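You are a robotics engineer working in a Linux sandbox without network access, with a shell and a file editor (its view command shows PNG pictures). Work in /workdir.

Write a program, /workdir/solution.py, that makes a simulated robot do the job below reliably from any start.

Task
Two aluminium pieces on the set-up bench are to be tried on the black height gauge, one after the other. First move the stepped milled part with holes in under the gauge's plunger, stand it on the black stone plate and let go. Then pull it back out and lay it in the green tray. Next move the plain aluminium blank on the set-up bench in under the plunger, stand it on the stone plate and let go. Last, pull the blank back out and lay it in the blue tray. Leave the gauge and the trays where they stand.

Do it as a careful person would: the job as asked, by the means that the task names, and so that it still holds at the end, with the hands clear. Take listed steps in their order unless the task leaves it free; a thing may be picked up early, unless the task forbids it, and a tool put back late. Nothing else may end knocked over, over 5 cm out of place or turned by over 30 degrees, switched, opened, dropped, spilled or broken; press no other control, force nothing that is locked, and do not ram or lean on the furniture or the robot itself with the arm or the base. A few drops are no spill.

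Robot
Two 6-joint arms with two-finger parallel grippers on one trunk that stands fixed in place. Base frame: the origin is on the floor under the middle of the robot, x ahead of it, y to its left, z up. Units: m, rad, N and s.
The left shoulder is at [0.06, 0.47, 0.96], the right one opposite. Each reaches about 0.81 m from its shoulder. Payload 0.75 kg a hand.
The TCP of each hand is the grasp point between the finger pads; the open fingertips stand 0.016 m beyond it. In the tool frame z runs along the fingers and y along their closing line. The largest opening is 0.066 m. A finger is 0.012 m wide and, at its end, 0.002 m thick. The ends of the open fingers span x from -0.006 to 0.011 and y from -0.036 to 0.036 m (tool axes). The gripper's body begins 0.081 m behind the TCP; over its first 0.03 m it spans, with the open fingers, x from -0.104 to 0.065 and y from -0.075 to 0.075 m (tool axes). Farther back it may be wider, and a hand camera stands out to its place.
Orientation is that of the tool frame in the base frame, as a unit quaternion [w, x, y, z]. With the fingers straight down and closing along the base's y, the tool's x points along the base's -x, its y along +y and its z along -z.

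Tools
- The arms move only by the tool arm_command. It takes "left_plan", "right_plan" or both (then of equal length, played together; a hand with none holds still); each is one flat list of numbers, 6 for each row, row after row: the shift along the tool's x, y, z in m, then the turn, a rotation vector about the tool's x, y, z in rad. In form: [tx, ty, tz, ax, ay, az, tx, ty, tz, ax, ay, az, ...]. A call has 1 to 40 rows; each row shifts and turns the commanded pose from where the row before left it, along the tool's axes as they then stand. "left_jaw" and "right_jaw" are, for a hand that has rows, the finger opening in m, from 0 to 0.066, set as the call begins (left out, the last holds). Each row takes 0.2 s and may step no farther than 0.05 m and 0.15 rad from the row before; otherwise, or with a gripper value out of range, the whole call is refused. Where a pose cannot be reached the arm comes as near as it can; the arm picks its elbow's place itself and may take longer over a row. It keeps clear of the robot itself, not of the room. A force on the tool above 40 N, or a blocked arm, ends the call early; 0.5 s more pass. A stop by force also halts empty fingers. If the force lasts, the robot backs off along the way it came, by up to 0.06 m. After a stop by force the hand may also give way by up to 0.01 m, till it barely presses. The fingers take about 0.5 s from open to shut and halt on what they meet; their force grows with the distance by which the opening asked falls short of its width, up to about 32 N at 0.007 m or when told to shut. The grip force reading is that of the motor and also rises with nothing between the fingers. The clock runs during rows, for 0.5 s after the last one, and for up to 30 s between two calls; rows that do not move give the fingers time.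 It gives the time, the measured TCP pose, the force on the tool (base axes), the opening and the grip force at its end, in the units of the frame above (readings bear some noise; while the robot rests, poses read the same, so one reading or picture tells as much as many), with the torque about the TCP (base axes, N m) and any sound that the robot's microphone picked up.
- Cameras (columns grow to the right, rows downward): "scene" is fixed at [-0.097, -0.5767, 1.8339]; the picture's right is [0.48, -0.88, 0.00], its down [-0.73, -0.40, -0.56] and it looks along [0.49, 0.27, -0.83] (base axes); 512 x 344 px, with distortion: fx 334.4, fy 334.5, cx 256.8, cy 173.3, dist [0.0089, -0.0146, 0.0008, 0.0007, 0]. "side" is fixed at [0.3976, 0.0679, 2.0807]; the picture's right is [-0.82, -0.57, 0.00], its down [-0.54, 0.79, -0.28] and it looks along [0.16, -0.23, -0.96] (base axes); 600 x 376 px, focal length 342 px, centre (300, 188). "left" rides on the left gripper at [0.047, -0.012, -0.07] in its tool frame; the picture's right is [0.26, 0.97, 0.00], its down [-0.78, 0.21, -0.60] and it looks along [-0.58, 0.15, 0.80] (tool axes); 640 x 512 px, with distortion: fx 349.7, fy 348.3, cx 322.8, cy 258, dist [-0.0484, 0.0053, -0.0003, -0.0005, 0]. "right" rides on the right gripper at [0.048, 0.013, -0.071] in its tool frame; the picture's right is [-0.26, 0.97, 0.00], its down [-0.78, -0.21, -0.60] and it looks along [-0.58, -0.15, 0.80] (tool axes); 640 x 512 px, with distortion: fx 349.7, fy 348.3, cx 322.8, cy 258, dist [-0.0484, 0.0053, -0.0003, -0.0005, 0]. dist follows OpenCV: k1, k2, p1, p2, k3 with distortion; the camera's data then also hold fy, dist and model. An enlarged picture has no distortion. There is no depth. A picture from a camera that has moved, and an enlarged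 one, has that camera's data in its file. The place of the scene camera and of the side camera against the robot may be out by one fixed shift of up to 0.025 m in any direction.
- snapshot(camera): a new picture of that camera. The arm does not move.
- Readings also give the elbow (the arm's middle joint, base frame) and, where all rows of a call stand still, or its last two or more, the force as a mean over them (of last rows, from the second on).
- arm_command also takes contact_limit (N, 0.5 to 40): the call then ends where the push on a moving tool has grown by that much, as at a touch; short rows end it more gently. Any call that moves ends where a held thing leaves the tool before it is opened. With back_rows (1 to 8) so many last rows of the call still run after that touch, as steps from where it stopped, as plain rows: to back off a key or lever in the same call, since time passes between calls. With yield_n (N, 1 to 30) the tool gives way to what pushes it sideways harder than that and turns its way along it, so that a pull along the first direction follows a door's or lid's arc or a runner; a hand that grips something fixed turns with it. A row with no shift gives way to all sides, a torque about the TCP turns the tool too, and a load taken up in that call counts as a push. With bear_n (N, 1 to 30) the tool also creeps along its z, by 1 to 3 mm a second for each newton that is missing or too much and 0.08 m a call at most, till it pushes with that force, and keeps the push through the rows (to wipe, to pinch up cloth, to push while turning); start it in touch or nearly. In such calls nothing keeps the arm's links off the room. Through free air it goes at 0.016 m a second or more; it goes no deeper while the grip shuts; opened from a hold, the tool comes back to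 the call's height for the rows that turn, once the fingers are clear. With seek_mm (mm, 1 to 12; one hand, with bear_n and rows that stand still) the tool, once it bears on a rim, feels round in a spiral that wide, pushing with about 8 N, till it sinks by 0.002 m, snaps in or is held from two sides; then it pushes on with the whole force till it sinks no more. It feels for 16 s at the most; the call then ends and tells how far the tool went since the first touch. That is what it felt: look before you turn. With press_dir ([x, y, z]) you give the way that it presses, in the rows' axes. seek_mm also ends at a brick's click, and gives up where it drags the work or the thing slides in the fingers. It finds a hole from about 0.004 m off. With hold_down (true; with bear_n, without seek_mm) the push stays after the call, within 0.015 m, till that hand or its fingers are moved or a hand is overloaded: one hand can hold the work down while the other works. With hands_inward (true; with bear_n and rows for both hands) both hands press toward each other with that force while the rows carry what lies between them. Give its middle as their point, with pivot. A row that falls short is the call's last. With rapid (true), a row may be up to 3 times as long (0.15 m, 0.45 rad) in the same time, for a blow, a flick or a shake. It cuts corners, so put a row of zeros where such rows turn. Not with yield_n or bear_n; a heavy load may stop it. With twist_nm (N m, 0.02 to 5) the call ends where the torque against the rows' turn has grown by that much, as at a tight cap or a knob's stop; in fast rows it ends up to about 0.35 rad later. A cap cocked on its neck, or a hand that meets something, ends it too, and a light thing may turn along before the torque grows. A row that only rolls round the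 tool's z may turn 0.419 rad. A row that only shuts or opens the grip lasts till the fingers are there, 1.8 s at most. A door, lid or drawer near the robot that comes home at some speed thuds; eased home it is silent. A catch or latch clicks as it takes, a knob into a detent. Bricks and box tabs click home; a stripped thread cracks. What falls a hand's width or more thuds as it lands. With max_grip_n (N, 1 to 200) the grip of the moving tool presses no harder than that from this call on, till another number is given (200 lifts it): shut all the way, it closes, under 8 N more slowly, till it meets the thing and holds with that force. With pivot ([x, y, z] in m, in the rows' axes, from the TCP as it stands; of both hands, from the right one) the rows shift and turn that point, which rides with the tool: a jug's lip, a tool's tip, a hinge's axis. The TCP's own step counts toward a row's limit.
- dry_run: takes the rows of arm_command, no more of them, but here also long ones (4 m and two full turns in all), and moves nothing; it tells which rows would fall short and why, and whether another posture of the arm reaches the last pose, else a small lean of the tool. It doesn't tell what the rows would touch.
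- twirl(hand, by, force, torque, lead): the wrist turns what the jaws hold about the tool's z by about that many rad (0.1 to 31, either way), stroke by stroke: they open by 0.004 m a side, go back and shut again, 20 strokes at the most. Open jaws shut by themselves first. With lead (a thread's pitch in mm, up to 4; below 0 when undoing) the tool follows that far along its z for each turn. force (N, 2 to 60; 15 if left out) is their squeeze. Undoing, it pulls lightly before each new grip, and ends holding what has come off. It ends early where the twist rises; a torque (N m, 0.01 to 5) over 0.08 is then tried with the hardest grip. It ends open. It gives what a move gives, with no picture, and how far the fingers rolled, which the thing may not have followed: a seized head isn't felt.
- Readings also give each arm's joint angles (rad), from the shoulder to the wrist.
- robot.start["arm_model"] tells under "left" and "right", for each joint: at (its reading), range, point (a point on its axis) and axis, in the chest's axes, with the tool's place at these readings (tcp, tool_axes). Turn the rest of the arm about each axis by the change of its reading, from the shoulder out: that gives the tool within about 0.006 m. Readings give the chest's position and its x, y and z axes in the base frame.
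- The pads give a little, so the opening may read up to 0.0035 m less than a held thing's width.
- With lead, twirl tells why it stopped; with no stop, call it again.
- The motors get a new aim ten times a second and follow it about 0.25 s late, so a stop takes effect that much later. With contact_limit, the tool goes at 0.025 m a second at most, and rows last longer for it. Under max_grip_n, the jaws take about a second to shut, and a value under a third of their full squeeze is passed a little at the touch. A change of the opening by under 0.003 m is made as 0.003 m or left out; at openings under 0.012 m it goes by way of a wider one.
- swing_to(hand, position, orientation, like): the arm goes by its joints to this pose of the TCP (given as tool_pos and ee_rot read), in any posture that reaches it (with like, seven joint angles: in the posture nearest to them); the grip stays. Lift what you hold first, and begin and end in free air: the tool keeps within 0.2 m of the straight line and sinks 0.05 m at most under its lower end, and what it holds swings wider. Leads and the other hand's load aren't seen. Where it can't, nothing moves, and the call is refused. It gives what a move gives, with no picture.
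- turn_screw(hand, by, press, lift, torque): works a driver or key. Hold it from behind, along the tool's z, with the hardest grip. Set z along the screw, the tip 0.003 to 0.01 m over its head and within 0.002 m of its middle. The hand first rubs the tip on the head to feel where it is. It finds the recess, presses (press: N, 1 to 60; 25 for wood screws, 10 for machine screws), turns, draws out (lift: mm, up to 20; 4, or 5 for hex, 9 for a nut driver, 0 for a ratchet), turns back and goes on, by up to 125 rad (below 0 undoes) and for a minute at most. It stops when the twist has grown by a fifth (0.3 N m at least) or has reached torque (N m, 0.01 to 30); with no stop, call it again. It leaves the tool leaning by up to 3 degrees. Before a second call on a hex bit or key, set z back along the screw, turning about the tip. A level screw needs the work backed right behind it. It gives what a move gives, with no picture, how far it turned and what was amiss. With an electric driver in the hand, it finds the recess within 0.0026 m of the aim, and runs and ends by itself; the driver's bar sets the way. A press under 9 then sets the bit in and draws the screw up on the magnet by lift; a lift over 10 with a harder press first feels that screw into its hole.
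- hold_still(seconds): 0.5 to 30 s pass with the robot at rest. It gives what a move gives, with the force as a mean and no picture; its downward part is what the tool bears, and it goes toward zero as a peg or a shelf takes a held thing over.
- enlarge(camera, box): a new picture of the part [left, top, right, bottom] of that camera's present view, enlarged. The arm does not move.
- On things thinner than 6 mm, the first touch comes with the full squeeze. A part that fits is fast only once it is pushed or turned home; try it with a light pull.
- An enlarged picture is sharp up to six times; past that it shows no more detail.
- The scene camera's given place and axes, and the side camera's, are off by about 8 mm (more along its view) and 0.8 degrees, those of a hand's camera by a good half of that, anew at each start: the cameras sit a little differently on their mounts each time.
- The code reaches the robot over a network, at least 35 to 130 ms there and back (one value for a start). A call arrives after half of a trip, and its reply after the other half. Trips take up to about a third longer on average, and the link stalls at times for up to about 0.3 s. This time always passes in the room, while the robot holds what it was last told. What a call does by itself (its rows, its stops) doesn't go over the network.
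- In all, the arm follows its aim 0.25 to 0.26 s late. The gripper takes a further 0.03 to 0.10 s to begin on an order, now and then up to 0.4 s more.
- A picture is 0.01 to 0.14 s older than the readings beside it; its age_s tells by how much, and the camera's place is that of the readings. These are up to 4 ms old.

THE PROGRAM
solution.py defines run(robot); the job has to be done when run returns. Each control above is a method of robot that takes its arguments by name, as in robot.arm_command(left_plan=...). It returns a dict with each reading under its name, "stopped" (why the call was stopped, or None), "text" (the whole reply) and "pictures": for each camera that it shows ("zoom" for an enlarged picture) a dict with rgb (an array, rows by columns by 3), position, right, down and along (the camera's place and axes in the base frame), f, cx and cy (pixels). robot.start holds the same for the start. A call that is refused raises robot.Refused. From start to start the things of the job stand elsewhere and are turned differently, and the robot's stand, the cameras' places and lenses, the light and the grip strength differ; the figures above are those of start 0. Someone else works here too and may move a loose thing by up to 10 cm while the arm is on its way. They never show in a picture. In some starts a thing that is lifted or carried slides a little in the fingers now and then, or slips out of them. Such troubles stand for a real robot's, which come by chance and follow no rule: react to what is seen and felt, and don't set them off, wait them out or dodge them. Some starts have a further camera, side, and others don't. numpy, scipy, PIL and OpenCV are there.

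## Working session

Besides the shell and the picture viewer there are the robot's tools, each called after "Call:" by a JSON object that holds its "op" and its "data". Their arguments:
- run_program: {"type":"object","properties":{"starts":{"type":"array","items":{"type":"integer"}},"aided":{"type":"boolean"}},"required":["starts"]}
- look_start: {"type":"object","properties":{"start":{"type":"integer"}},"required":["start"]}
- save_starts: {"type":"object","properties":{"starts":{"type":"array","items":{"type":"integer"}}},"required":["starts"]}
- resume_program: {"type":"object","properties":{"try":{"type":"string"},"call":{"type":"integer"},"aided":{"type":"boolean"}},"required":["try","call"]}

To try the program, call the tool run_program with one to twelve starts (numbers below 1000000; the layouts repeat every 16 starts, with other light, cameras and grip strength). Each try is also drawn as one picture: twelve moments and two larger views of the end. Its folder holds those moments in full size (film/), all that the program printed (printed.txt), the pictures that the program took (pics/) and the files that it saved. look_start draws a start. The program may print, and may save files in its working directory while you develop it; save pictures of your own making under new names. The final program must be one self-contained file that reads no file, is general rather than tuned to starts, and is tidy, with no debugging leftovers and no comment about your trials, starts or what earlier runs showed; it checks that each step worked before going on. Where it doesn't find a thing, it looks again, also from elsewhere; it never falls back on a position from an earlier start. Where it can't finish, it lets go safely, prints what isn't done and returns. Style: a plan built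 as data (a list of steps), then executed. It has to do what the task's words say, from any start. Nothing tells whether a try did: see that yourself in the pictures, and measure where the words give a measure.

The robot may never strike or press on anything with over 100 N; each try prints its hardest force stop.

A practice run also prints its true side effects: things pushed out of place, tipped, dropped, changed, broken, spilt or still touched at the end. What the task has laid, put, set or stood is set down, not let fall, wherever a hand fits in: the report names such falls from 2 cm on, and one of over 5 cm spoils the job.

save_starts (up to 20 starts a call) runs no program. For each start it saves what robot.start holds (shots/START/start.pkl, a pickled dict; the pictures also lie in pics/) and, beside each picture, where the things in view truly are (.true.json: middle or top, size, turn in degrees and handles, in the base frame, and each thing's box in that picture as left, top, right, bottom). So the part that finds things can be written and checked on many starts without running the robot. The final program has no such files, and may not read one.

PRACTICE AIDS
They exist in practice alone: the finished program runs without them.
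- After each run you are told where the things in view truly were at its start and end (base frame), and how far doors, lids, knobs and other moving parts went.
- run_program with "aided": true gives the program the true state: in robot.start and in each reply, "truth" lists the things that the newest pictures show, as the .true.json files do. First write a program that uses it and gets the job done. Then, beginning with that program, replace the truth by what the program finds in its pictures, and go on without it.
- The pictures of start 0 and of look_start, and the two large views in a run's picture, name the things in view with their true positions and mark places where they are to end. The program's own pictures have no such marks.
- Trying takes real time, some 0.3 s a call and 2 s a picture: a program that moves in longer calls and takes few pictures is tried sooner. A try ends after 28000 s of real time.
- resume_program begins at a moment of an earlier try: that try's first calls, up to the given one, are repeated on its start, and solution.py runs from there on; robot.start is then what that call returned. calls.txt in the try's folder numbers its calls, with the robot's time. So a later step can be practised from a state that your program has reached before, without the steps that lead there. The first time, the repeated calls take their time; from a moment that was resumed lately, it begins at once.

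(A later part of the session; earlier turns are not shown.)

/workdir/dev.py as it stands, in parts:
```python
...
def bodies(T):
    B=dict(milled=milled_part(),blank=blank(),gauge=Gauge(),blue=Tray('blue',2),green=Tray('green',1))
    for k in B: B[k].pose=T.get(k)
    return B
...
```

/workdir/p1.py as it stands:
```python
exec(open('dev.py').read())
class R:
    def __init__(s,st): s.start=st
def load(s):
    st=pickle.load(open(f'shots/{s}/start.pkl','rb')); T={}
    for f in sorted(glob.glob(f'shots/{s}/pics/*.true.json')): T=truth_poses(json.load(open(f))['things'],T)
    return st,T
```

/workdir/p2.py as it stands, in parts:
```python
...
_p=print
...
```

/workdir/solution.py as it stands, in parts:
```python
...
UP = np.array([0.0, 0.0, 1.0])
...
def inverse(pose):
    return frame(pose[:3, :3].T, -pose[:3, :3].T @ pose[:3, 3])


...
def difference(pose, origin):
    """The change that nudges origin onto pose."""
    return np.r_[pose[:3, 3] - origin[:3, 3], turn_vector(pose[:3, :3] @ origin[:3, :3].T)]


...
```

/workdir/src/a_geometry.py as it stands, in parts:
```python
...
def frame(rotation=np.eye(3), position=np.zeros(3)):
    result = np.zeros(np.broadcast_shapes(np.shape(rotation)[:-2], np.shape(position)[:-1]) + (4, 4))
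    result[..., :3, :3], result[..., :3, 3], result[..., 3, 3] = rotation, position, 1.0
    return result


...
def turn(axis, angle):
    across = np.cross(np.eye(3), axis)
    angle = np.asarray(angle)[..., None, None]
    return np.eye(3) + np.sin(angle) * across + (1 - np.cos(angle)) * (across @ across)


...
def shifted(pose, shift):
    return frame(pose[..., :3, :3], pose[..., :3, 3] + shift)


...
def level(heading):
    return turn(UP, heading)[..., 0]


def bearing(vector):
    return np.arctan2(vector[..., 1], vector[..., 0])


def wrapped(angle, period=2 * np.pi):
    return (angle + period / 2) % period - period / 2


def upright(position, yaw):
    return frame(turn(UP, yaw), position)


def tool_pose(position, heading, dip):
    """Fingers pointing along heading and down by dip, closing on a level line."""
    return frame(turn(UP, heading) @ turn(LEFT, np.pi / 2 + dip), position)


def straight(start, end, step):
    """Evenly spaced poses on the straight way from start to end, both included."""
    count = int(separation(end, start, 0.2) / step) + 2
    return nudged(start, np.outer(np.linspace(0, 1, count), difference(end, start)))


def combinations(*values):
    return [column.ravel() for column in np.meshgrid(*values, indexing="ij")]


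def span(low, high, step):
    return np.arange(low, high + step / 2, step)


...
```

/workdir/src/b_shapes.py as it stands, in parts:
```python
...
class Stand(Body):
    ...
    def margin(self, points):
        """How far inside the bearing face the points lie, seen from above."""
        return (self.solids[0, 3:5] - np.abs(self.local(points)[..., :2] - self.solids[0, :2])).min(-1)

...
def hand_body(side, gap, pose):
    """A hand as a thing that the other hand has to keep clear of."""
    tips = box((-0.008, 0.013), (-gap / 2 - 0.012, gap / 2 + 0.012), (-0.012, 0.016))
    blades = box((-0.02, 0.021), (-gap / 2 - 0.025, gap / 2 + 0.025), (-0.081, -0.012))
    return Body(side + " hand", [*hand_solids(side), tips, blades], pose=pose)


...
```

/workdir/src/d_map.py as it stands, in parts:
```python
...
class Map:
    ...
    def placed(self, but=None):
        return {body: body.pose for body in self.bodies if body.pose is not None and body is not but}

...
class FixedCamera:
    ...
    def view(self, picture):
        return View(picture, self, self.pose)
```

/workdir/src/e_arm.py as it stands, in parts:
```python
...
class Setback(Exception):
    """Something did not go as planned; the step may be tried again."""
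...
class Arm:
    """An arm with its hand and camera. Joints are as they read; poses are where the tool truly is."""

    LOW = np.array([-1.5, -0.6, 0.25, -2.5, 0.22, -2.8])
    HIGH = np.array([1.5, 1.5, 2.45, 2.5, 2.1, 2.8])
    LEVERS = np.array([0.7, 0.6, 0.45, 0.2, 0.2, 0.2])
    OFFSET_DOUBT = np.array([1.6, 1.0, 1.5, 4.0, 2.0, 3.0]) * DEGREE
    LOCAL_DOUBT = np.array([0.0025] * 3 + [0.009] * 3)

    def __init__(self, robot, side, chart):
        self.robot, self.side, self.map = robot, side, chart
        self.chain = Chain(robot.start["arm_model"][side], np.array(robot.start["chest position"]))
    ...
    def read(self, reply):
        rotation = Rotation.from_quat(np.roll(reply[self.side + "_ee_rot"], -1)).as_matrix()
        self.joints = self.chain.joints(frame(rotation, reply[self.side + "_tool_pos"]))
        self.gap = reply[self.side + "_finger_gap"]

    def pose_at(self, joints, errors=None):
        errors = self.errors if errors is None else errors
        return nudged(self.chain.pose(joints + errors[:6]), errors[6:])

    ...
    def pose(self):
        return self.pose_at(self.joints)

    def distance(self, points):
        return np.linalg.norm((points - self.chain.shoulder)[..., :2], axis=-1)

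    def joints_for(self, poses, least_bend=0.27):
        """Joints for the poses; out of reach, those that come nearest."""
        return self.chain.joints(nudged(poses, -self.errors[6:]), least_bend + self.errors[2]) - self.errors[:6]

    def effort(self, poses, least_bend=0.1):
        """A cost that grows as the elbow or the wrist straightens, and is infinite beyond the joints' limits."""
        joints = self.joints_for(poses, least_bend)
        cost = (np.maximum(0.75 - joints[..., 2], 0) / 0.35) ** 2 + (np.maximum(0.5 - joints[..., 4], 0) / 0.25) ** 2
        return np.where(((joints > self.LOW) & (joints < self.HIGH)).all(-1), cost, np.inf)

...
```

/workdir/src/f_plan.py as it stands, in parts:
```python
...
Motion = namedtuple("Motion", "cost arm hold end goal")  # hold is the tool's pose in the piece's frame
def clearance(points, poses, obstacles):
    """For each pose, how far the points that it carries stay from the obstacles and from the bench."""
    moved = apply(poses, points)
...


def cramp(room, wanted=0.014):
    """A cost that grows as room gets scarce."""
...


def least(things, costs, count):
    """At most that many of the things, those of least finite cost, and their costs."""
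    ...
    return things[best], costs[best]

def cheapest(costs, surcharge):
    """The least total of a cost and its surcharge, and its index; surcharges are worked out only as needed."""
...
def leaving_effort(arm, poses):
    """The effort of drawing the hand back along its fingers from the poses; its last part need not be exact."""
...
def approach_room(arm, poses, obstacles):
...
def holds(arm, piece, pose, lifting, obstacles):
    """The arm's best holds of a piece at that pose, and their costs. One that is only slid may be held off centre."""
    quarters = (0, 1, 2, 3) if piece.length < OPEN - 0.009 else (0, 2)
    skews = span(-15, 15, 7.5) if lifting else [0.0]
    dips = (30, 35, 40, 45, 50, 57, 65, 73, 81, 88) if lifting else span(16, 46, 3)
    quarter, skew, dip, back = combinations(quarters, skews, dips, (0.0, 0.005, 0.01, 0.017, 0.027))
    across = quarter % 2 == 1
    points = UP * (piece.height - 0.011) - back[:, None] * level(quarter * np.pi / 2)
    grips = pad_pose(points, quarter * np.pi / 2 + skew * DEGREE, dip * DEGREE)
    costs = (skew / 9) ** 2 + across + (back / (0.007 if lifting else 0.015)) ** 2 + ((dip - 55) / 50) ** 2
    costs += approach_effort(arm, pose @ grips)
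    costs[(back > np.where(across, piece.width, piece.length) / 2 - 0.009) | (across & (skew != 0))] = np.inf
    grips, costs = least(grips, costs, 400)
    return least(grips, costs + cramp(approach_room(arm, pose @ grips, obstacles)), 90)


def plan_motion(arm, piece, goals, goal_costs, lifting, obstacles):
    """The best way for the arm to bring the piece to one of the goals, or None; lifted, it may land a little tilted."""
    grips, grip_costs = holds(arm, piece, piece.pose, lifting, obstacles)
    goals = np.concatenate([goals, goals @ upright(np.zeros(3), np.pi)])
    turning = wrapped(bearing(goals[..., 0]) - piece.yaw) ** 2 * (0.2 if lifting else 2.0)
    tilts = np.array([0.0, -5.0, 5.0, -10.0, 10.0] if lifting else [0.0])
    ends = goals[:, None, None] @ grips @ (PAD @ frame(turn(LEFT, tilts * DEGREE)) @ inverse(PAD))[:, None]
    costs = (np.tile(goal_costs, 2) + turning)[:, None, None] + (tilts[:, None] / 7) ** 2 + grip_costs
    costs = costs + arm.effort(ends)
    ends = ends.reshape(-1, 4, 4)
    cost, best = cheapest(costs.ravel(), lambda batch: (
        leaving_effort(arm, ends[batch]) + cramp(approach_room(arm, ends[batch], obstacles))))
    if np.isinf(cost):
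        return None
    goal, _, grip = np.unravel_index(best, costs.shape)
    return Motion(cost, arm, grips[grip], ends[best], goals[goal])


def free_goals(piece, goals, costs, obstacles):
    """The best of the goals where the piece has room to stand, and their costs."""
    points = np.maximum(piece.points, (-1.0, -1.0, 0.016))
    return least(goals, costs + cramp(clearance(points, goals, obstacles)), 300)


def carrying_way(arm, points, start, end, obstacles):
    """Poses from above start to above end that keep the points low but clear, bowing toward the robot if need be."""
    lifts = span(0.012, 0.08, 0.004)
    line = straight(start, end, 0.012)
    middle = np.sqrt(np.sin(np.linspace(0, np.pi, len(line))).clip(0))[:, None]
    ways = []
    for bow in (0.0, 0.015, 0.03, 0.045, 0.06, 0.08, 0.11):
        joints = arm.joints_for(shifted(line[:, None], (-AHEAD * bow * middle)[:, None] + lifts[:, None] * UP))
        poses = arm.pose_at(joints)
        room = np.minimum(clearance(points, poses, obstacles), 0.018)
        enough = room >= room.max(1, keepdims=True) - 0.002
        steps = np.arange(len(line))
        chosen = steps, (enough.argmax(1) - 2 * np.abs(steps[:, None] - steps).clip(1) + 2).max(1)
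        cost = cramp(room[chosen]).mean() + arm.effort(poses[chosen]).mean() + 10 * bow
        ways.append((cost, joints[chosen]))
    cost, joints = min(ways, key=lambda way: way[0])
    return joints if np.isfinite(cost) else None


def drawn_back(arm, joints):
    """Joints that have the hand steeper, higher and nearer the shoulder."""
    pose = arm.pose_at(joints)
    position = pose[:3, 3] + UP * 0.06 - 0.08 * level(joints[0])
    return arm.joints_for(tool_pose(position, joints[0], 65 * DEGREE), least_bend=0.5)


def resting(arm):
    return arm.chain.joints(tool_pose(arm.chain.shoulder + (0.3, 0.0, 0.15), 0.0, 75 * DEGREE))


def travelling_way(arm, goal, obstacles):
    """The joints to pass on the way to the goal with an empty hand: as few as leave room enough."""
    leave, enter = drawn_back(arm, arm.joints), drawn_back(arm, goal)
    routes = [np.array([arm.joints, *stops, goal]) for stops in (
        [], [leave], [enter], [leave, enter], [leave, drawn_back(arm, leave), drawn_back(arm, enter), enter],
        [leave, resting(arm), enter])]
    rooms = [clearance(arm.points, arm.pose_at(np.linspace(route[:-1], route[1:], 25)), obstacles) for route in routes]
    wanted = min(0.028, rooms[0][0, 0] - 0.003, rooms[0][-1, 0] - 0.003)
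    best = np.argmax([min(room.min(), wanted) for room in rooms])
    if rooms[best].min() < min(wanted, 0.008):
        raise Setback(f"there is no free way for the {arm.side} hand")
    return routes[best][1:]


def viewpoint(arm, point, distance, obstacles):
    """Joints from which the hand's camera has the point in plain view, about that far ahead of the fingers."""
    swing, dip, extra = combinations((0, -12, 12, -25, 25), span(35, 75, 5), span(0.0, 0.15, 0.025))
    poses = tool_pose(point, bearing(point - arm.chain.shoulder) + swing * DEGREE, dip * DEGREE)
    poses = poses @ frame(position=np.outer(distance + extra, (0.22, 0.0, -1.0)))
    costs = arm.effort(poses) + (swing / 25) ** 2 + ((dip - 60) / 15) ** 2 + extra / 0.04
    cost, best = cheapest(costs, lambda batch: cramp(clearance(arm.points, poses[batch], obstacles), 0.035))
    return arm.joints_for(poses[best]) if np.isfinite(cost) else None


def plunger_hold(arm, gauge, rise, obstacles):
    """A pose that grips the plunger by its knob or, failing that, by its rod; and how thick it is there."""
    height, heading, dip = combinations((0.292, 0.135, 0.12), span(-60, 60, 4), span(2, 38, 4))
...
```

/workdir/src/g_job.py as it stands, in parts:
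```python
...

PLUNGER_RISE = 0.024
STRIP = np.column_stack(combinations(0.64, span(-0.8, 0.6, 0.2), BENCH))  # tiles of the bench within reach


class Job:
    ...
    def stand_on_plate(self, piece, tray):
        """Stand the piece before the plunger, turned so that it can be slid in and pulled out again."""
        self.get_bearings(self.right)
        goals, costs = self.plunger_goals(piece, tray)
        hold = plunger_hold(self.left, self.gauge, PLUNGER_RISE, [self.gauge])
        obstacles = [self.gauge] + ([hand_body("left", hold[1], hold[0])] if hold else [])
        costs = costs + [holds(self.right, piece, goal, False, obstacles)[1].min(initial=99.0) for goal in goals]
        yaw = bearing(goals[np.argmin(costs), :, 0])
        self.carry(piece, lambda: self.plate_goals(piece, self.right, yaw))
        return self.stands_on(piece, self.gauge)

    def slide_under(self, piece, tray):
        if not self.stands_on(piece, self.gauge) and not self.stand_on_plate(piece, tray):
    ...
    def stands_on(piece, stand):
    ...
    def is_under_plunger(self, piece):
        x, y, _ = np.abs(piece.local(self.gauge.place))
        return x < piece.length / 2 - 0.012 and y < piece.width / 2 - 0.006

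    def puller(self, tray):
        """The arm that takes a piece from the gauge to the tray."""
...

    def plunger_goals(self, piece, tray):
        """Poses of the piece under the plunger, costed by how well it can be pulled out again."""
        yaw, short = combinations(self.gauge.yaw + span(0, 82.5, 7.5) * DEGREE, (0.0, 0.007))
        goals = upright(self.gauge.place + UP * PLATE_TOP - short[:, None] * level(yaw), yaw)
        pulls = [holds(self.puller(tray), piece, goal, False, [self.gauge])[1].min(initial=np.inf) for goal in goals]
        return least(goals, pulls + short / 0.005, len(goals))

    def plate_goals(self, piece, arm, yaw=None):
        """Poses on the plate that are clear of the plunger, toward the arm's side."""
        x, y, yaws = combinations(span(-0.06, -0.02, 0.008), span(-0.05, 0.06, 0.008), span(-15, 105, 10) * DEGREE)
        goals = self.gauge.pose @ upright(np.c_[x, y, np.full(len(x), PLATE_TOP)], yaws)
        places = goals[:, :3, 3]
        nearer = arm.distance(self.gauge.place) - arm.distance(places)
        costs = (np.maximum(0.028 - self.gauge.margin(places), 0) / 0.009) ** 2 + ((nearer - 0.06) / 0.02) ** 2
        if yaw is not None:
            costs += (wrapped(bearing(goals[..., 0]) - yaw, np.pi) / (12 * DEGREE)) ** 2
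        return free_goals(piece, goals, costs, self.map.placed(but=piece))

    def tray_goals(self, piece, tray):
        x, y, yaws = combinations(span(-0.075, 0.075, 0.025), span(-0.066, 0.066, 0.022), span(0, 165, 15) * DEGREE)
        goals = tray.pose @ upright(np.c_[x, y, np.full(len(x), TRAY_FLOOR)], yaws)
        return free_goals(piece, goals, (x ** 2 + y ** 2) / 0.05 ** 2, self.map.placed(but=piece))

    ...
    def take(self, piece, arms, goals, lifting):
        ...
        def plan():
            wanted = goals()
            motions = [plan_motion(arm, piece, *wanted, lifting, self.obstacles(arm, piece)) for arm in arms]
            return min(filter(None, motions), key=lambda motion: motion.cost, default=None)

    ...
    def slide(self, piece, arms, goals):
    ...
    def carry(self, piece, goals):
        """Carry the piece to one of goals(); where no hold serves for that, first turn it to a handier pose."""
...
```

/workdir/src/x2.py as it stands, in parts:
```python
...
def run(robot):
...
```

```bash
cd /workdir && python3 - <<'E'
s=open('src/f_plan.py').read()
a=s.index('def carrying_way'); b=s.index('def drawn_back')
s=s[:a]+'''def carrying_way(arm, points, start, end, obstacles):
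    """Joints from above start to above end that keep the points low but clear; None if there is no such way.

    The way bows toward the robot to pass what is tall, and dips the hand to keep the wrist from straightening.
    """
    lifts, line = span(0.012, 0.08, 0.004), straight(start, end, 0.012)
    steps = np.arange(len(line))
    middle = np.sin(steps / steps[-1] * np.pi).clip(0) ** 0.6
    best = np.inf, None
    for extra, bow, dip in sorted((20 * bow + dip / 15, bow, dip) for bow in span(0, 0.1, 0.02) for dip in (0, 9, 18)):
        if extra >= best[0]:
            break
        way = shifted(line @ frame(turn(LEFT, dip * DEGREE * middle)), -np.outer(middle, AHEAD * bow))
        joints = arm.joints_for(shifted(way[:, None], np.outer(lifts, UP)))
        poses = arm.pose_at(joints)
        room = np.minimum(clearance(points, poses, obstacles), 0.019)
        lowest = (room >= room.max(1, keepdims=True) - 0.002).argmax(1)
        chosen = steps, (lowest - 2 * (np.abs(steps[:, None] - steps) - 1).clip(0)).max(1)
        cost = extra + cramp(room[chosen].min(), 0.017) + 0.5 * arm.effort(poses[chosen]).mean()
        if cost < best[0]:
            best = cost, joints[chosen]
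    return best[1]


'''+s[b:]
open('src/f_plan.py','w').write(s)
s=open('src/e_arm.py').read()
s=s.replace("-2.5, 0.22, -2.8]","-2.5, 0.17, -2.8]")
open('src/e_arm.py','w').write(s)
E
cat > /tmp/d.py <<'E'
import sys; sys.argv=['x']
exec(open('p2.py').read())
_t=travelling_way
def travelling_way(arm,goal,ob):
    try: return _t(arm,goal,ob)
    except Setback:
        _p(np.degrees(arm.joints),np.degrees(goal),np.degrees(drawn_back(arm,goal)),(arm.pose_at(goal)[:3,3]-J.gauge.place)*1e3,(arm.pose[:3,3]-J.gauge.place)*1e3)
        _p(clearance(arm.points,arm.pose_at(np.linspace(drawn_back(arm,goal),goal,12)),ob)*1e3); raise SystemExit
st,T=load(1); run(R(st))
E
python3 /tmp/d.py; (python3 p2.py 2 6 7 > /tmp/o1 2>&1 & python3 p2.py 8 12 > /tmp/o2 2>&1; wait; cat /tmp/o1 /tmp/o2)
```

```text
[-49.7  47.8  40.7  14.2  53.7 -22.4] [ -52.3   55.9   63.7  135.5   36.  -142.4] [-43.5  50.2  28.6  -3.8  76.4   8.9] [-69.6  37.  126.8] [-110.3   68.5  169.9]
[40.  40.  28.7 29.4 28.4 19.6  7.3 -9.9  5.8  3.6 10.8 40. ]
2 [5s] Cr c0 d45/45 h0 b0 (-44,-34;65) m15 | P z0.30 h-20 d2 m21 | Sr c2 d25/25 h0 b5 (0,0;67) m14 | Sl c2 d28/28 h-90 b5 (-44,38;75) m15 | Cl c1 d45/45 h-90 b0 (0,0;61) m15 | Cr c1 d50/50 h0 b0 (-44,-42;55) m17 | P z0.30 h-20 d2 m21 | Sr c2 d19/19 h0 b10 (0,0;67) m12 | Sr c1 d28/28 h0 b0 (-44,-42;65) m16 | Cr c0 d45/45 h0 b0 (0,-0;60) m17
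6 [2s] Cr c8 d30/25 h-7 b5 (-52,-42;25) m14 | P z0.30 h-12 d2 m21 | - | Setback: no hand can slide the milled part | P z0.30 h-12 d2 m21 | - | Setback: no hand can slide the milled part | P z0.30 h-12 d2 m21 | - | Setback: no hand can slide the milled part | P z0.30 h-12 d2 m21 | - | Setback: no hand can slide the milled part | P z0.30 h-12 d2 m21 | - | Setback: no hand can slide the milled part | Not done: move the milled part in under the plunger and let go; pull t
7 [2s] Cr c7 d30/25 h0 b0 (-52,-42;25) m14 | P z0.30 h-0 d2 m21 | - | Setback: no hand can slide the milled part | P z0.30 h-0 d2 m21 | - | Setback: no hand can slide the milled part | P z0.30 h-0 d2 m21 | - | Setback: no hand can slide the milled part | P z0.30 h-0 d2 m21 | - | Setback: no hand can slide the milled part | P z0.30 h-0 d2 m21 | - | Setback: no hand can slide the milled part | Not done: move the milled part in under the plunger and let go; pull t
8 [2s] Cr c4 d30/30 h0 b0 (-52,-42;15) m14 | P z0.30 h-12 d2 m21 | - | Setback: no hand can slide the milled part | P z0.30 h-12 d2 m21 | - | Setback: no hand can slide the milled part | P z0.30 h-12 d2 m21 | - | Setback: no hand can slide the milled part | P z0.30 h-12 d2 m21 | - | Setback: no hand can slide the milled part | P z0.30 h-12 d2 m21 | - | Setback: no hand can slide the milled part | Not done: move the milled part in under the plunger and let go; pull t
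12 [4s] Cr c1 d35/35 h0 b0 (-44,-34;15) m15 | P z0.30 h-16 d2 m21 | Sr c2 d16/16 h0 b10 (0,0;15) m15 | Sl c0 d28/28 h0 b5 (-44,38;15) m11 | Cl c0 d40/40 h0 b0 (0,0;26) m15 | Cr c1 d40/40 h0 b0 (-44,-42;65) m17 | P z0.30 h-16 d2 m21 | Sr c2 d22/22 h0 b5 (0,0;68) m12 | Sr c1 d22/22 h0 b5 (-52,-34;75) m12 | Cr c0 d35/35 h0 b0 (0,-0;75) m14
```

```bash
cd /workdir && python3 - <<'E'
s=open('src/f_plan.py').read()
s=s.replace("(0.0, 0.005, 0.01, 0.017, 0.027))","span(0.0, 0.033, 0.0055))")
s=s.replace("piece.length) / 2 - 0.009)","piece.length) / 2 - 0.005)")
s=s.replace("(back / (0.007 if lifting else 0.015)) ** 2","(back / (0.007 if lifting else 0.014)) ** 2")
s=s.replace("span(16, 46, 3)","span(16, 46, 2.5)")
a=s.index('def plan_motion'); b=s.index('def free_goals')
s=s[:a]+'''def plan_motion(arm, piece, pose, goals, goal_costs, lifting, obstacles):
    """The arm's best way to bring a piece from pose to one of the goals, or None. Lifted, it may land a bit tilted."""
    grips, grip_costs = holds(arm, piece, pose, lifting, obstacles)
    goals = np.concatenate([goals, goals @ upright(np.zeros(3), np.pi)])
    tilts = np.array([0.0, -5.0, 5.0, -10.0, 10.0] if lifting else [0.0])
    ends = goals[:, None, None] @ grips @ (PAD @ frame(turn(LEFT, tilts * DEGREE)) @ inverse(PAD))[:, None]
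    yawing = wrapped(bearing(goals[..., 0]) - bearing(pose[:, 0]))
    rolling = arm.joints_for(ends)[..., 3] - arm.joints_for(pose @ grips)[..., 3]
    costs = np.tile(goal_costs, 2)[:, None, None] + (tilts[:, None] / 7) ** 2 + grip_costs + arm.effort(ends)
    costs += (yawing[:, None, None] ** 2 + (rolling / 1.5) ** 4) * (0.2 if lifting else 2.0)
    ends = ends.reshape(-1, 4, 4)
    cost, best = cheapest(costs.ravel(), lambda batch: (
        leaving_effort(arm, ends[batch]) + cramp(approach_room(arm, ends[batch], obstacles))))
    if np.isinf(cost):
        return None
    goal, _, grip = np.unravel_index(best, costs.shape)
    return Motion(cost, arm, grips[grip], ends[best], goals[goal])


'''+s[b:]
a=s.index('def drawn_back'); b=s.index('def viewpoint')
s=s[:a]+'''def drawn_back(arm, joints):
    """Joints that have the hand steeper, higher and nearer the shoulder."""
    pose = arm.pose_at(joints)
    position = pose[:3, 3] + UP * 0.06 - 0.08 * level(joints[0])
    heading = (joints[0] + bearing(pose[:, 1]) - np.pi / 2 + 2 * np.pi * (pose[1, 1] < 0 > -pose[0, 1] > -2) * 0) / 2
    return arm.joints_for(tool_pose(position, heading, 60 * DEGREE), least_bend=0.5)


def resting(arm):
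    return arm.chain.joints(tool_pose(arm.chain.shoulder + (0.3, 0.0, 0.15), 0.0, 75 * DEGREE))


def leg(arm, start, end):
    """Joints from start to end, with the hand going straight where the arm can do that smoothly."""
    joints = arm.joints_for(straight(arm.pose_at(start), arm.pose_at(end), 0.01))
    smooth = np.abs(np.diff(joints, axis=0)).max() < 0.25 and joints[:, 4].min() > arm.LOW[4]
    return joints if smooth else np.linspace(start, end, 30)


def travelling_way(arm, goal, obstacles):
    """Joints on a way to the goal for an empty hand, with as few detours as leave room enough."""
    leave, enter = drawn_back(arm, arm.joints), drawn_back(arm, goal)
    wanted = min(0.028, clearance(arm.points, arm.pose_at(np.array([arm.joints, goal])), obstacles).min() - 0.003)
    best = -np.inf, None
    for stops in ([], [leave], [enter], [leave, enter], [leave, drawn_back(arm, leave), drawn_back(arm, enter), enter],
                  [leave, resting(arm), enter]):
        route = np.vstack([leg(arm, start, end) for start, end in zip([arm.joints, *stops], [*stops, goal])])
        room = clearance(arm.points, arm.pose_at(route), obstacles).min()
        if room >= wanted:
            return route
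        best = max(best, (room, route), key=lambda way: way[0])
    if best[0] < 0.008:
        raise Setback(f"there is no free way for the {arm.side} hand")
    return best[1]


'''+s[b:]
s=s.replace('''    heading = (joints[0] + bearing(pose[:, 1]) - np.pi / 2 + 2 * np.pi * (pose[1, 1] < 0 > -pose[0, 1] > -2) * 0) / 2
''','''    heading = joints[0] + 0.6 * wrapped(bearing(pose[:, 1]) - np.pi / 2 - joints[0])
''')
open('src/f_plan.py','w').write(s)

s=open('src/g_job.py').read()
a=s.index('        goals, costs = self.plunger_goals(piece, tray)'); b=s.index('        return self.stands_on(piece, self.gauge)')
s=s[:a]+'''        hold = plunger_hold(self.left, self.gauge, PLUNGER_RISE, [self.gauge])
        obstacles = [self.gauge] + ([hand_body("left", hold[1], hold[0])] if hold else [])
        goals = self.plunger_goals(piece, tray)
        slides = [plan_motion(self.right, piece, start, *goals, False, obstacles)
                  for start in self.gauge.pose @ upright((-0.047, -0.04, PLATE_TOP), PLATE_YAWS)]
        yaw_costs = np.array([slide.cost if slide else 50.0 for slide in slides])
        self.carry(piece, lambda: self.plate_goals(piece, self.right, yaw_costs))
'''+s[b:]
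a=s.index('    def plunger_goals'); b=s.index('    def tray_goals')
s=s[:a]+'''    def plunger_goals(self, piece, tray):
        """Poses of the piece under the plunger, best if central and if it is easy to pull out again."""
        yaw, short = combinations(span(0, 85, 5) * DEGREE, span(0.0, piece.length / 2 - 0.012, 0.006))
        goals = self.gauge.pose @ upright(UP * PLATE_TOP - short[:, None] * level(yaw), yaw)
        pulls = [holds(self.puller(tray), piece, goal, False, [self.gauge])[1].min(initial=np.inf) for goal in goals]
        return least(goals, pulls + (short / 0.01) ** 2, len(goals))

    def plate_goals(self, piece, arm, yaw_costs=np.zeros(len(PLATE_YAWS))):
        """Poses on the plate that are clear of the plunger, toward the arm's side."""
        x, y, turns = combinations(span(-0.06, -0.02, 0.008), span(-0.05, 0.06, 0.008), range(len(PLATE_YAWS)))
        goals = self.gauge.pose @ upright(np.c_[x, y, np.full(len(x), PLATE_TOP)], PLATE_YAWS[turns])
        places = goals[:, :3, 3]
        nearer = arm.distance(self.gauge.place) - arm.distance(places)
        costs = (np.maximum(0.028 - self.gauge.margin(places), 0) / 0.009) ** 2 + ((nearer - 0.06) / 0.02) ** 2
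        return free_goals(piece, goals, costs + yaw_costs[turns], self.map.placed(but=piece))

'''+s[b:]
s=s.replace("PLUNGER_RISE = 0.024\n","PLUNGER_RISE = 0.024\nPLATE_YAWS = span(-15, 105, 7.5) * DEGREE\n")
s=s.replace("""            motions = [plan_motion(arm, piece, *wanted, lifting, self.obstacles(arm, piece)) for arm in arms]
""","""            motions = [plan_motion(arm, piece, piece.pose, *wanted, lifting, self.obstacles(arm, piece))
                       for arm in arms]
""")
s=s.replace("return x < piece.length / 2 - 0.012 and","return x < piece.length / 2 - 0.005 and").replace("piece.width / 2 - 0.006","piece.width / 2 - 0.005")
open('src/g_job.py','w').write(s)
E
(python3 p2.py 1 6 7 3 > /tmp/o1 2>&1 & python3 p2.py 8 9 12 14 > /tmp/o2 2>&1; wait; cat /tmp/o1 /tmp/o2)
```

```text
1 [7s] Cr c4 d45/45 h0 b0 (-44,-34;67) m15 | P z0.12 h-28 d2 m20 | Sr c3 d28/28 h0 b0 (0,0;65) m11 | Sl c3 d21/21 h-90 b6 (-44,38;67) m11 | Cl c1 d35/35 h-90 b0 (0,0;-66) m14 | Cr c2 d50/50 h0 b0 (-44,-42;60) m17 | P z0.12 h-28 d2 m20 | Sr c1 d28/28 h0 b0 (0,0;65) m7 | Sr c1 d28/28 h0 b0 (-44,-42;60) m14 | Cr c0 d50/50 h0 b0 (0,0;60) m14
6 [5s] Cr c14 d30/30 h-7 b0 (-52,-42;67) m12 | P z0.30 h-12 d2 m21 | Sr c12 d21/21 h0 b11 (-12,-14;50) m14 | Sl c4 d31/31 h-90 b5 (-44,38;37) m6 | Cl c1 d35/35 h-90 b0 (0,0;40) m14 | Cr c12 d30/30 h0 b0 (-52,-42;60) m12 | P z0.30 h-12 d2 m21 | Sr c10 d16/16 h0 b16 (-7,-10;55) m7 | Sr c6 d18/18 h0 b27 (-44,-42;60) m12 | Cr c2 d30/30 h-8 b0 (0,-0;60) m8
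7 [5s] Cr c52 d30/30 h0 b0 (-52,-42;60) m14 | P z0.30 h0 d2 m21 | - | Setback: no hand can slide the milled part | P z0.30 h0 d2 m21 | - | Setback: no hand can slide the milled part | P z0.30 h0 d2 m21 | - | Setback: no hand can slide the milled part | P z0.30 h0 d2 m21 | - | Setback: no hand can slide the milled part | P z0.30 h0 d2 m21 | - | Setback: no hand can slide the milled part | Not done: move the milled part in under the plunger and let go; pull t
3 [8s] Cr c3 d40/40 h0 b0 (-44,-34;67) m15 | P z0.30 h-16 d2 m21 | Sr c3 d21/21 h0 b6 (0,0;70) m14 | Sl c1 d28/28 h-90 b0 (-44,38;75) m13 | Cl c1 d45/45 h-90 b0 (0,0;-65) m15 | Cr c3 d35/35 h-8 b0 (-52,-34;15) m17 | P z0.30 h-16 d2 m21 | Sr c1 d21/21 h0 b6 (0,0;20) m13 | Sr c1 d24/24 h0 b6 (-52,-34;15) m13 | Cr c0 d40/40 h0 b0 (0,0;0) m13
8 [6s] Cr c9 d30/30 h0 b0 (-44,-34;60) m14 | P z0.30 h-12 d2 m21 | Sr c9 d21/21 h0 b22 (-5,-11;65) m10 | Sl c2 d16/16 h-90 b6 (-44,46;75) m12 | Cl c1 d45/45 h-90 b0 (0,0;-61) m15 | Cr c7 d30/30 h0 b0 (-52,-42;22) m12 | P z0.30 h-12 d2 m21 | Sr c6 d16/16 h0 b11 (-11,-5;25) m18 | Sr c3 d16/16 h0 b11 (-52,-34;22) m18 | Cr c1 d30/30 h0 b0 (22,0;0) m8
9 [6s] Cr c10 d30/30 h-7 b0 (-44,-34;67) m12 | P z0.30 h-12 d2 m21 | Sr c10 d18/18 h0 b22 (-5,-11;65) m6 | Sl c2 d16/16 h-90 b6 (-44,46;75) m14 | Cl c1 d45/45 h-90 b0 (0,0;-69) m15 | Cr c8 d30/30 h0 b0 (-52,-42;22) m12 | P z0.30 h-12 d2 m21 | Sr c7 d16/16 h0 b11 (-11,-5;25) m18 | Sr c3 d16/16 h0 b11 (-52,-34;22) m18 | Cr c1 d30/30 h0 b0 (22,0;0) m8
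12 [8s] Cr c3 d45/45 h0 b0 (-44,-34;30) m15 | P z0.30 h-16 d2 m21 | Sr c2 d16/16 h0 b6 (-6,-2;20) m14 | Sl c1 d28/28 h0 b0 (-44,38;22) m8 | Cl c0 d40/40 h0 b0 (0,0;26) m15 | Cr c2 d40/40 h0 b0 (-52,-34;75) m17 | P z0.30 h-16 d2 m21 | Sr c2 d24/24 h0 b6 (0,0;65) m12 | Sr c1 d26/26 h0 b6 (-52,-34;75) m14 | Cr c0 d35/35 h0 b0 (0,-0;75) m14
14 [8s] Cr c2 d45/45 h0 b0 (-44,-34;67) m15 | P z0.30 h-20 d2 m21 | Sr c2 d21/21 h0 b6 (0,0;70) m14 | Sl c1 d26/26 h-90 b0 (-44,38;75) m16 | Cl c1 d45/45 h-90 b0 (0,0;-70) m15 | Cr c2 d57/52 h0 b0 (-52,-42;22) m13 | P z0.30 h-20 d2 m21 | Sr c1 d21/21 h0 b6 (0,0;20) m13 | Sr c1 d28/28 h0 b5 (-52,-34;15) m13 | Cr c0 d45/45 h0 b0 (0,-0;0) m17
```

```bash
cd /workdir && cat > src/z_dev.py <<'E'


import pickle as _pk, traceback as _tb
_EV=[]; _CALLS=[]; _TRUTH={}
def _ev(*a): _EV.append(f'[{len(_CALLS)}] '+' '.join(map(str,a)))
def _f(v,k=1e3): return ','.join(f'{x*k:.0f}' for x in np.ravel(v))
def _tr(r):
    for t in reversed(r.get('truth') or []): _TRUTH[t['name']]=t
class _Rec:
    def __init__(s,r): s.r=r; s.start=r.start; s.Refused=r.Refused; _tr(r.start)
    def __getattr__(s,n):
        def call(**k):
            r=getattr(s.r,n)(**k); _CALLS.append((n,k,r)); _tr(r)
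            if r.get('stopped') or any('reach' in x for x in r): _ev('STOP',r['text'][:260].replace('\n',' '),{x:r[x] for x in r if 'reach' in x or 'force' in x})
            if 'sound' in r: _ev('SOUND',r['sound'])
            return r
        return call
def _wrap(cls,name,after):
    old=cls.__dict__[name]; static=isinstance(old,staticmethod); old=getattr(cls,name)
    def new(*a,**k):
        n=len(_CALLS); r=old(*a,**k); after(r,n,*a,**k); return r
    setattr(cls,name,staticmethod(new) if static else new)
def _rel(body,M):
    t=_TRUTH.get({'blank':'aluminium blank'}.get(body.name,body.name)); g=_TRUTH.get('gauge plate')
    if not(t and g and 'centre' in t and M.bodies[1].pose is not None): return ''
    return f"true {_f(np.array(t['centre'][:2])-g['top'][:2])};{wrapped(t['yaw']+90,180):.0f} z{t['foot_top_z'][0]:.3f} tilt{t.get('tilt')}"
def _est(b,M): return f"est {_f((b.place-M.bodies[1].place)[:2])};{np.degrees(wrapped(b.yaw,np.pi)):.0f}" if M.bodies[1].pose is not None else ''
_sight=Map.sight; _FITS=[]
_wrap(Map,'learn',lambda r,n,M,fit:_FITS.append(fit))
def _s(M,view,body,radius):
    a=view.eye; rel=inverse(body.pose)@a.pose; _FITS.clear(); ok=_sight(M,view,body,radius)
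    _ev('  see',a.side[0],body.name[:6],f'q{_FITS[-1].quality[body]:.2f}' if ok else 'FAIL','jump',_f((inverse(body.pose)@a.pose)[:3,3]-rel[:3,3]),_est(body,M) if isinstance(body,Piece) else '',_rel(body,M),'plunger %s'%_TRUTH['gauge plunger']['now'] if _TRUTH.get('gauge plunger',{}).get('now') else ''); return ok
Map.sight=_s
_wrap(Job,'find',lambda r,n,J,b,p=None:_ev('found',b.name,f'q{_FITS[-1].quality[b]:.2f}',_FITS[-1].view.eye.__dict__.get('name','hand'),_est(b,J.map),_rel(b,J.map)))
_wrap(Arm,'settle',lambda r,n,a,pose,tolerance=0:_ev('    settle',a.side[0],len(_CALLS)-n,'err',_f(difference(a.pose,pose)[:3]),'bend %.2f pitch %.2f'%(a.joints[2],a.joints[4]),'F',_f(_CALLS[-1][2].get(a.side+'_wrist_force',[]),1)))
_wrap(Arm,'jaw',lambda r,n,a,o,f=0:_ev('   jaw',a.side[0],_f(a.gap),_CALLS[-1][2][a.side+'_gripper_force']))
def _tk(m,n,J,piece,arms,goals,lifting):
    dip=lambda P: np.degrees(np.arcsin(-P[2,2]))
    _ev('TAKE',piece.name,*([f"{'C' if lifting else 'S'}{m.arm.side[0]} c{m.cost:.0f} d{dip(m.hold):.0f}/{dip(m.end):.0f} h{np.degrees(wrapped(bearing(m.hold[:,2]),np.pi)):.0f} b{np.hypot(*(m.hold@PAD)[:2,3])*1e3:.0f} to {_f((m.goal[:3,3]-J.gauge.place)[:2])};{np.degrees(wrapped(bearing(m.goal[:,0]),np.pi)):.0f}"] if m else ['none']))
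_wrap(Job,'take',_tk)
_wrap(Job,'nudge',lambda r,n,J,p:_ev('NUDGED'))
_print=print
def print(*a):
    _ev(*a)
    if a[0]!='Done:': _print(*a)
_run=run
def run(robot):
    try: _run(_Rec(robot))
    except Exception: _ev(_tb.format_exc()); _print(_tb.format_exc()[-600:])
    finally:
        if not hasattr(robot,'replay'):
            open('ev.txt','w').write('\n'.join(_EV)+'\n'); _pk.dump((robot.start,_CALLS),open('calls.pkl','wb'))
E
cat > mk.sh <<'E'
#!/bin/sh
cd /workdir; cat src/[a-w]_*.py > solution.py; [ "$1" = final ] || cat src/z_dev.py >> solution.py; python3 -c "import ast;ast.parse(open('solution.py').read())"; wc -l solution.py
E
chmod +x mk.sh; ./mk.sh
```

```text
1479 solution.py
```

Call:
{"op": "run_program", "data": {"starts": [10], "aided": true}}

```text
start 10: the program ran to its end; ended at 713 s after 249 calls; force stops 0; side effects: none; picture: runs/012_start10/film.png
truly, at the start (base frame, m): milled part middle [0.61, -0.285, 0.873], turned -180.0 degrees; gauge plate top [0.62, -0.01, 0.89], turned -90.0 degrees; green parts tray top [0.64, 0.285, 0.854], turned -90.0 degrees; aluminium blank middle [0.587, -0.48, 0.87], turned -143.0 degrees; blue blank tray top [0.64, -0.235, 0.854], turned -90.0 degrees; gauge plunger middle [0.62, -0.01, 1.081], slid to -0.0 (shut 0.0, open 0.07); height gauge middle [0.62, 0.025, 0.995], turned -90.0 degrees; blue blank tray middle [0.64, -0.235, 0.861], turned -90.0 degrees
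truly, at the end (base frame, m): milled part middle [0.642, 0.288, 0.873], turned -165.0 degrees; gauge plate top [0.621, -0.011, 0.89], turned -90.0 degrees; green parts tray top [0.64, 0.285, 0.854], turned -90.0 degrees; aluminium blank middle [0.642, -0.238, 0.874], turned -90.0 degrees; blue blank tray top [0.64, -0.235, 0.854], turned -90.0 degrees; green parts tray middle [0.64, 0.285, 0.861], turned -90.0 degrees; start button middle [-0.025, -0.648, 1.105], slid to -0.0 (shut 0.0, open 0.004); blue blank tray middle [0.64, -0.235, 0.861], turned -90.0 degrees
truly, parts that move: gauge plunger slides from 0 (shut) to 70 (open) mm: -0 at the start, -0 to 24.7 on the way, -0 at the end; bench vise right jaw slides from 0 (shut) to 6 (open) mm: 0 at the start, 0 to 0 on the way, 0 at the end; start button slides from 0 (shut) to 4 (open) mm: -0 at the start, -0 to -0 on the way, -0 at the end; gauge data button slides from 0 (shut) to 2 (open) mm: -0 at the start, -0 to -0 on the way, -0 at the end; bench vise lever turns from -35 (shut) to 35 (open) degrees: 35 at the start, 35 to 35 on the way, 35 at the end; bench vise left jaw slides from 0 (shut) to 6 (open) mm: 0 at the start, 0 to 0 on the way, 0 at the end; parts scale tare button slides from 0 (shut) to 2 (open) mm: -0 at the start, -0 to -0 on the way, -0 at the end
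```

```bash
cd /workdir && cat runs/012_start10/ev.txt | cut -c1-150; wc -l src/[a-w]_*.py
```

```text
  131 src/a_geometry.py
  212 src/b_shapes.py
  218 src/c_vision.py
  136 src/d_map.py
  155 src/e_arm.py
  193 src/f_plan.py
  382 src/g_job.py
 1427 totalcat: runs/012_start10/ev.txt: No such file or directory
```

View /workdir/runs/012_start10/film.png

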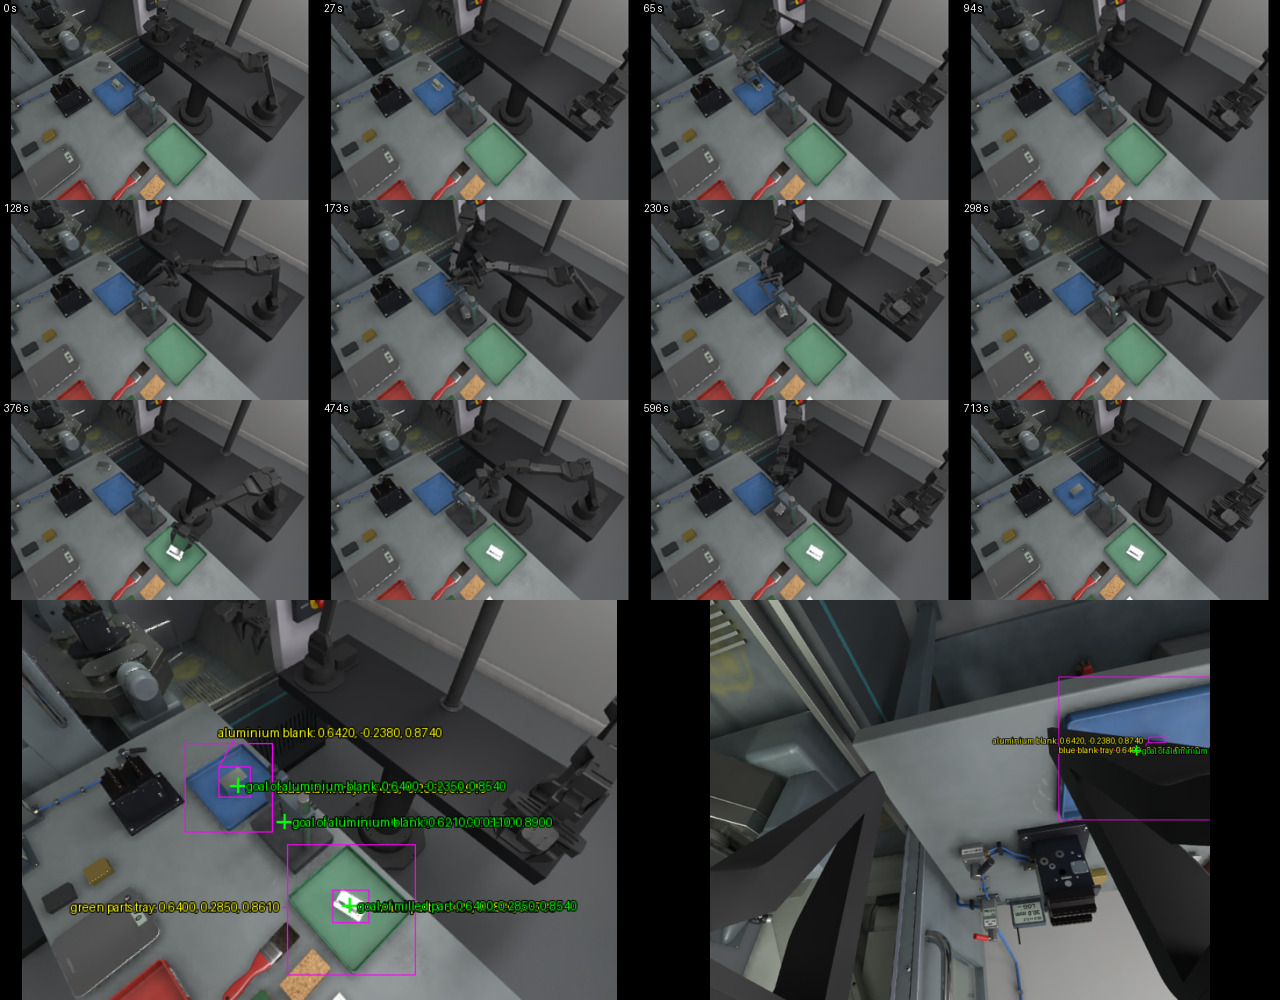

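```bash
cd /workdir && sed -i "s/if not hasattr(robot,'replay'):/if type(robot).__name__!='Replay':/" src/z_dev.py && ./mk.sh
```

```text
1479 solution.py
```

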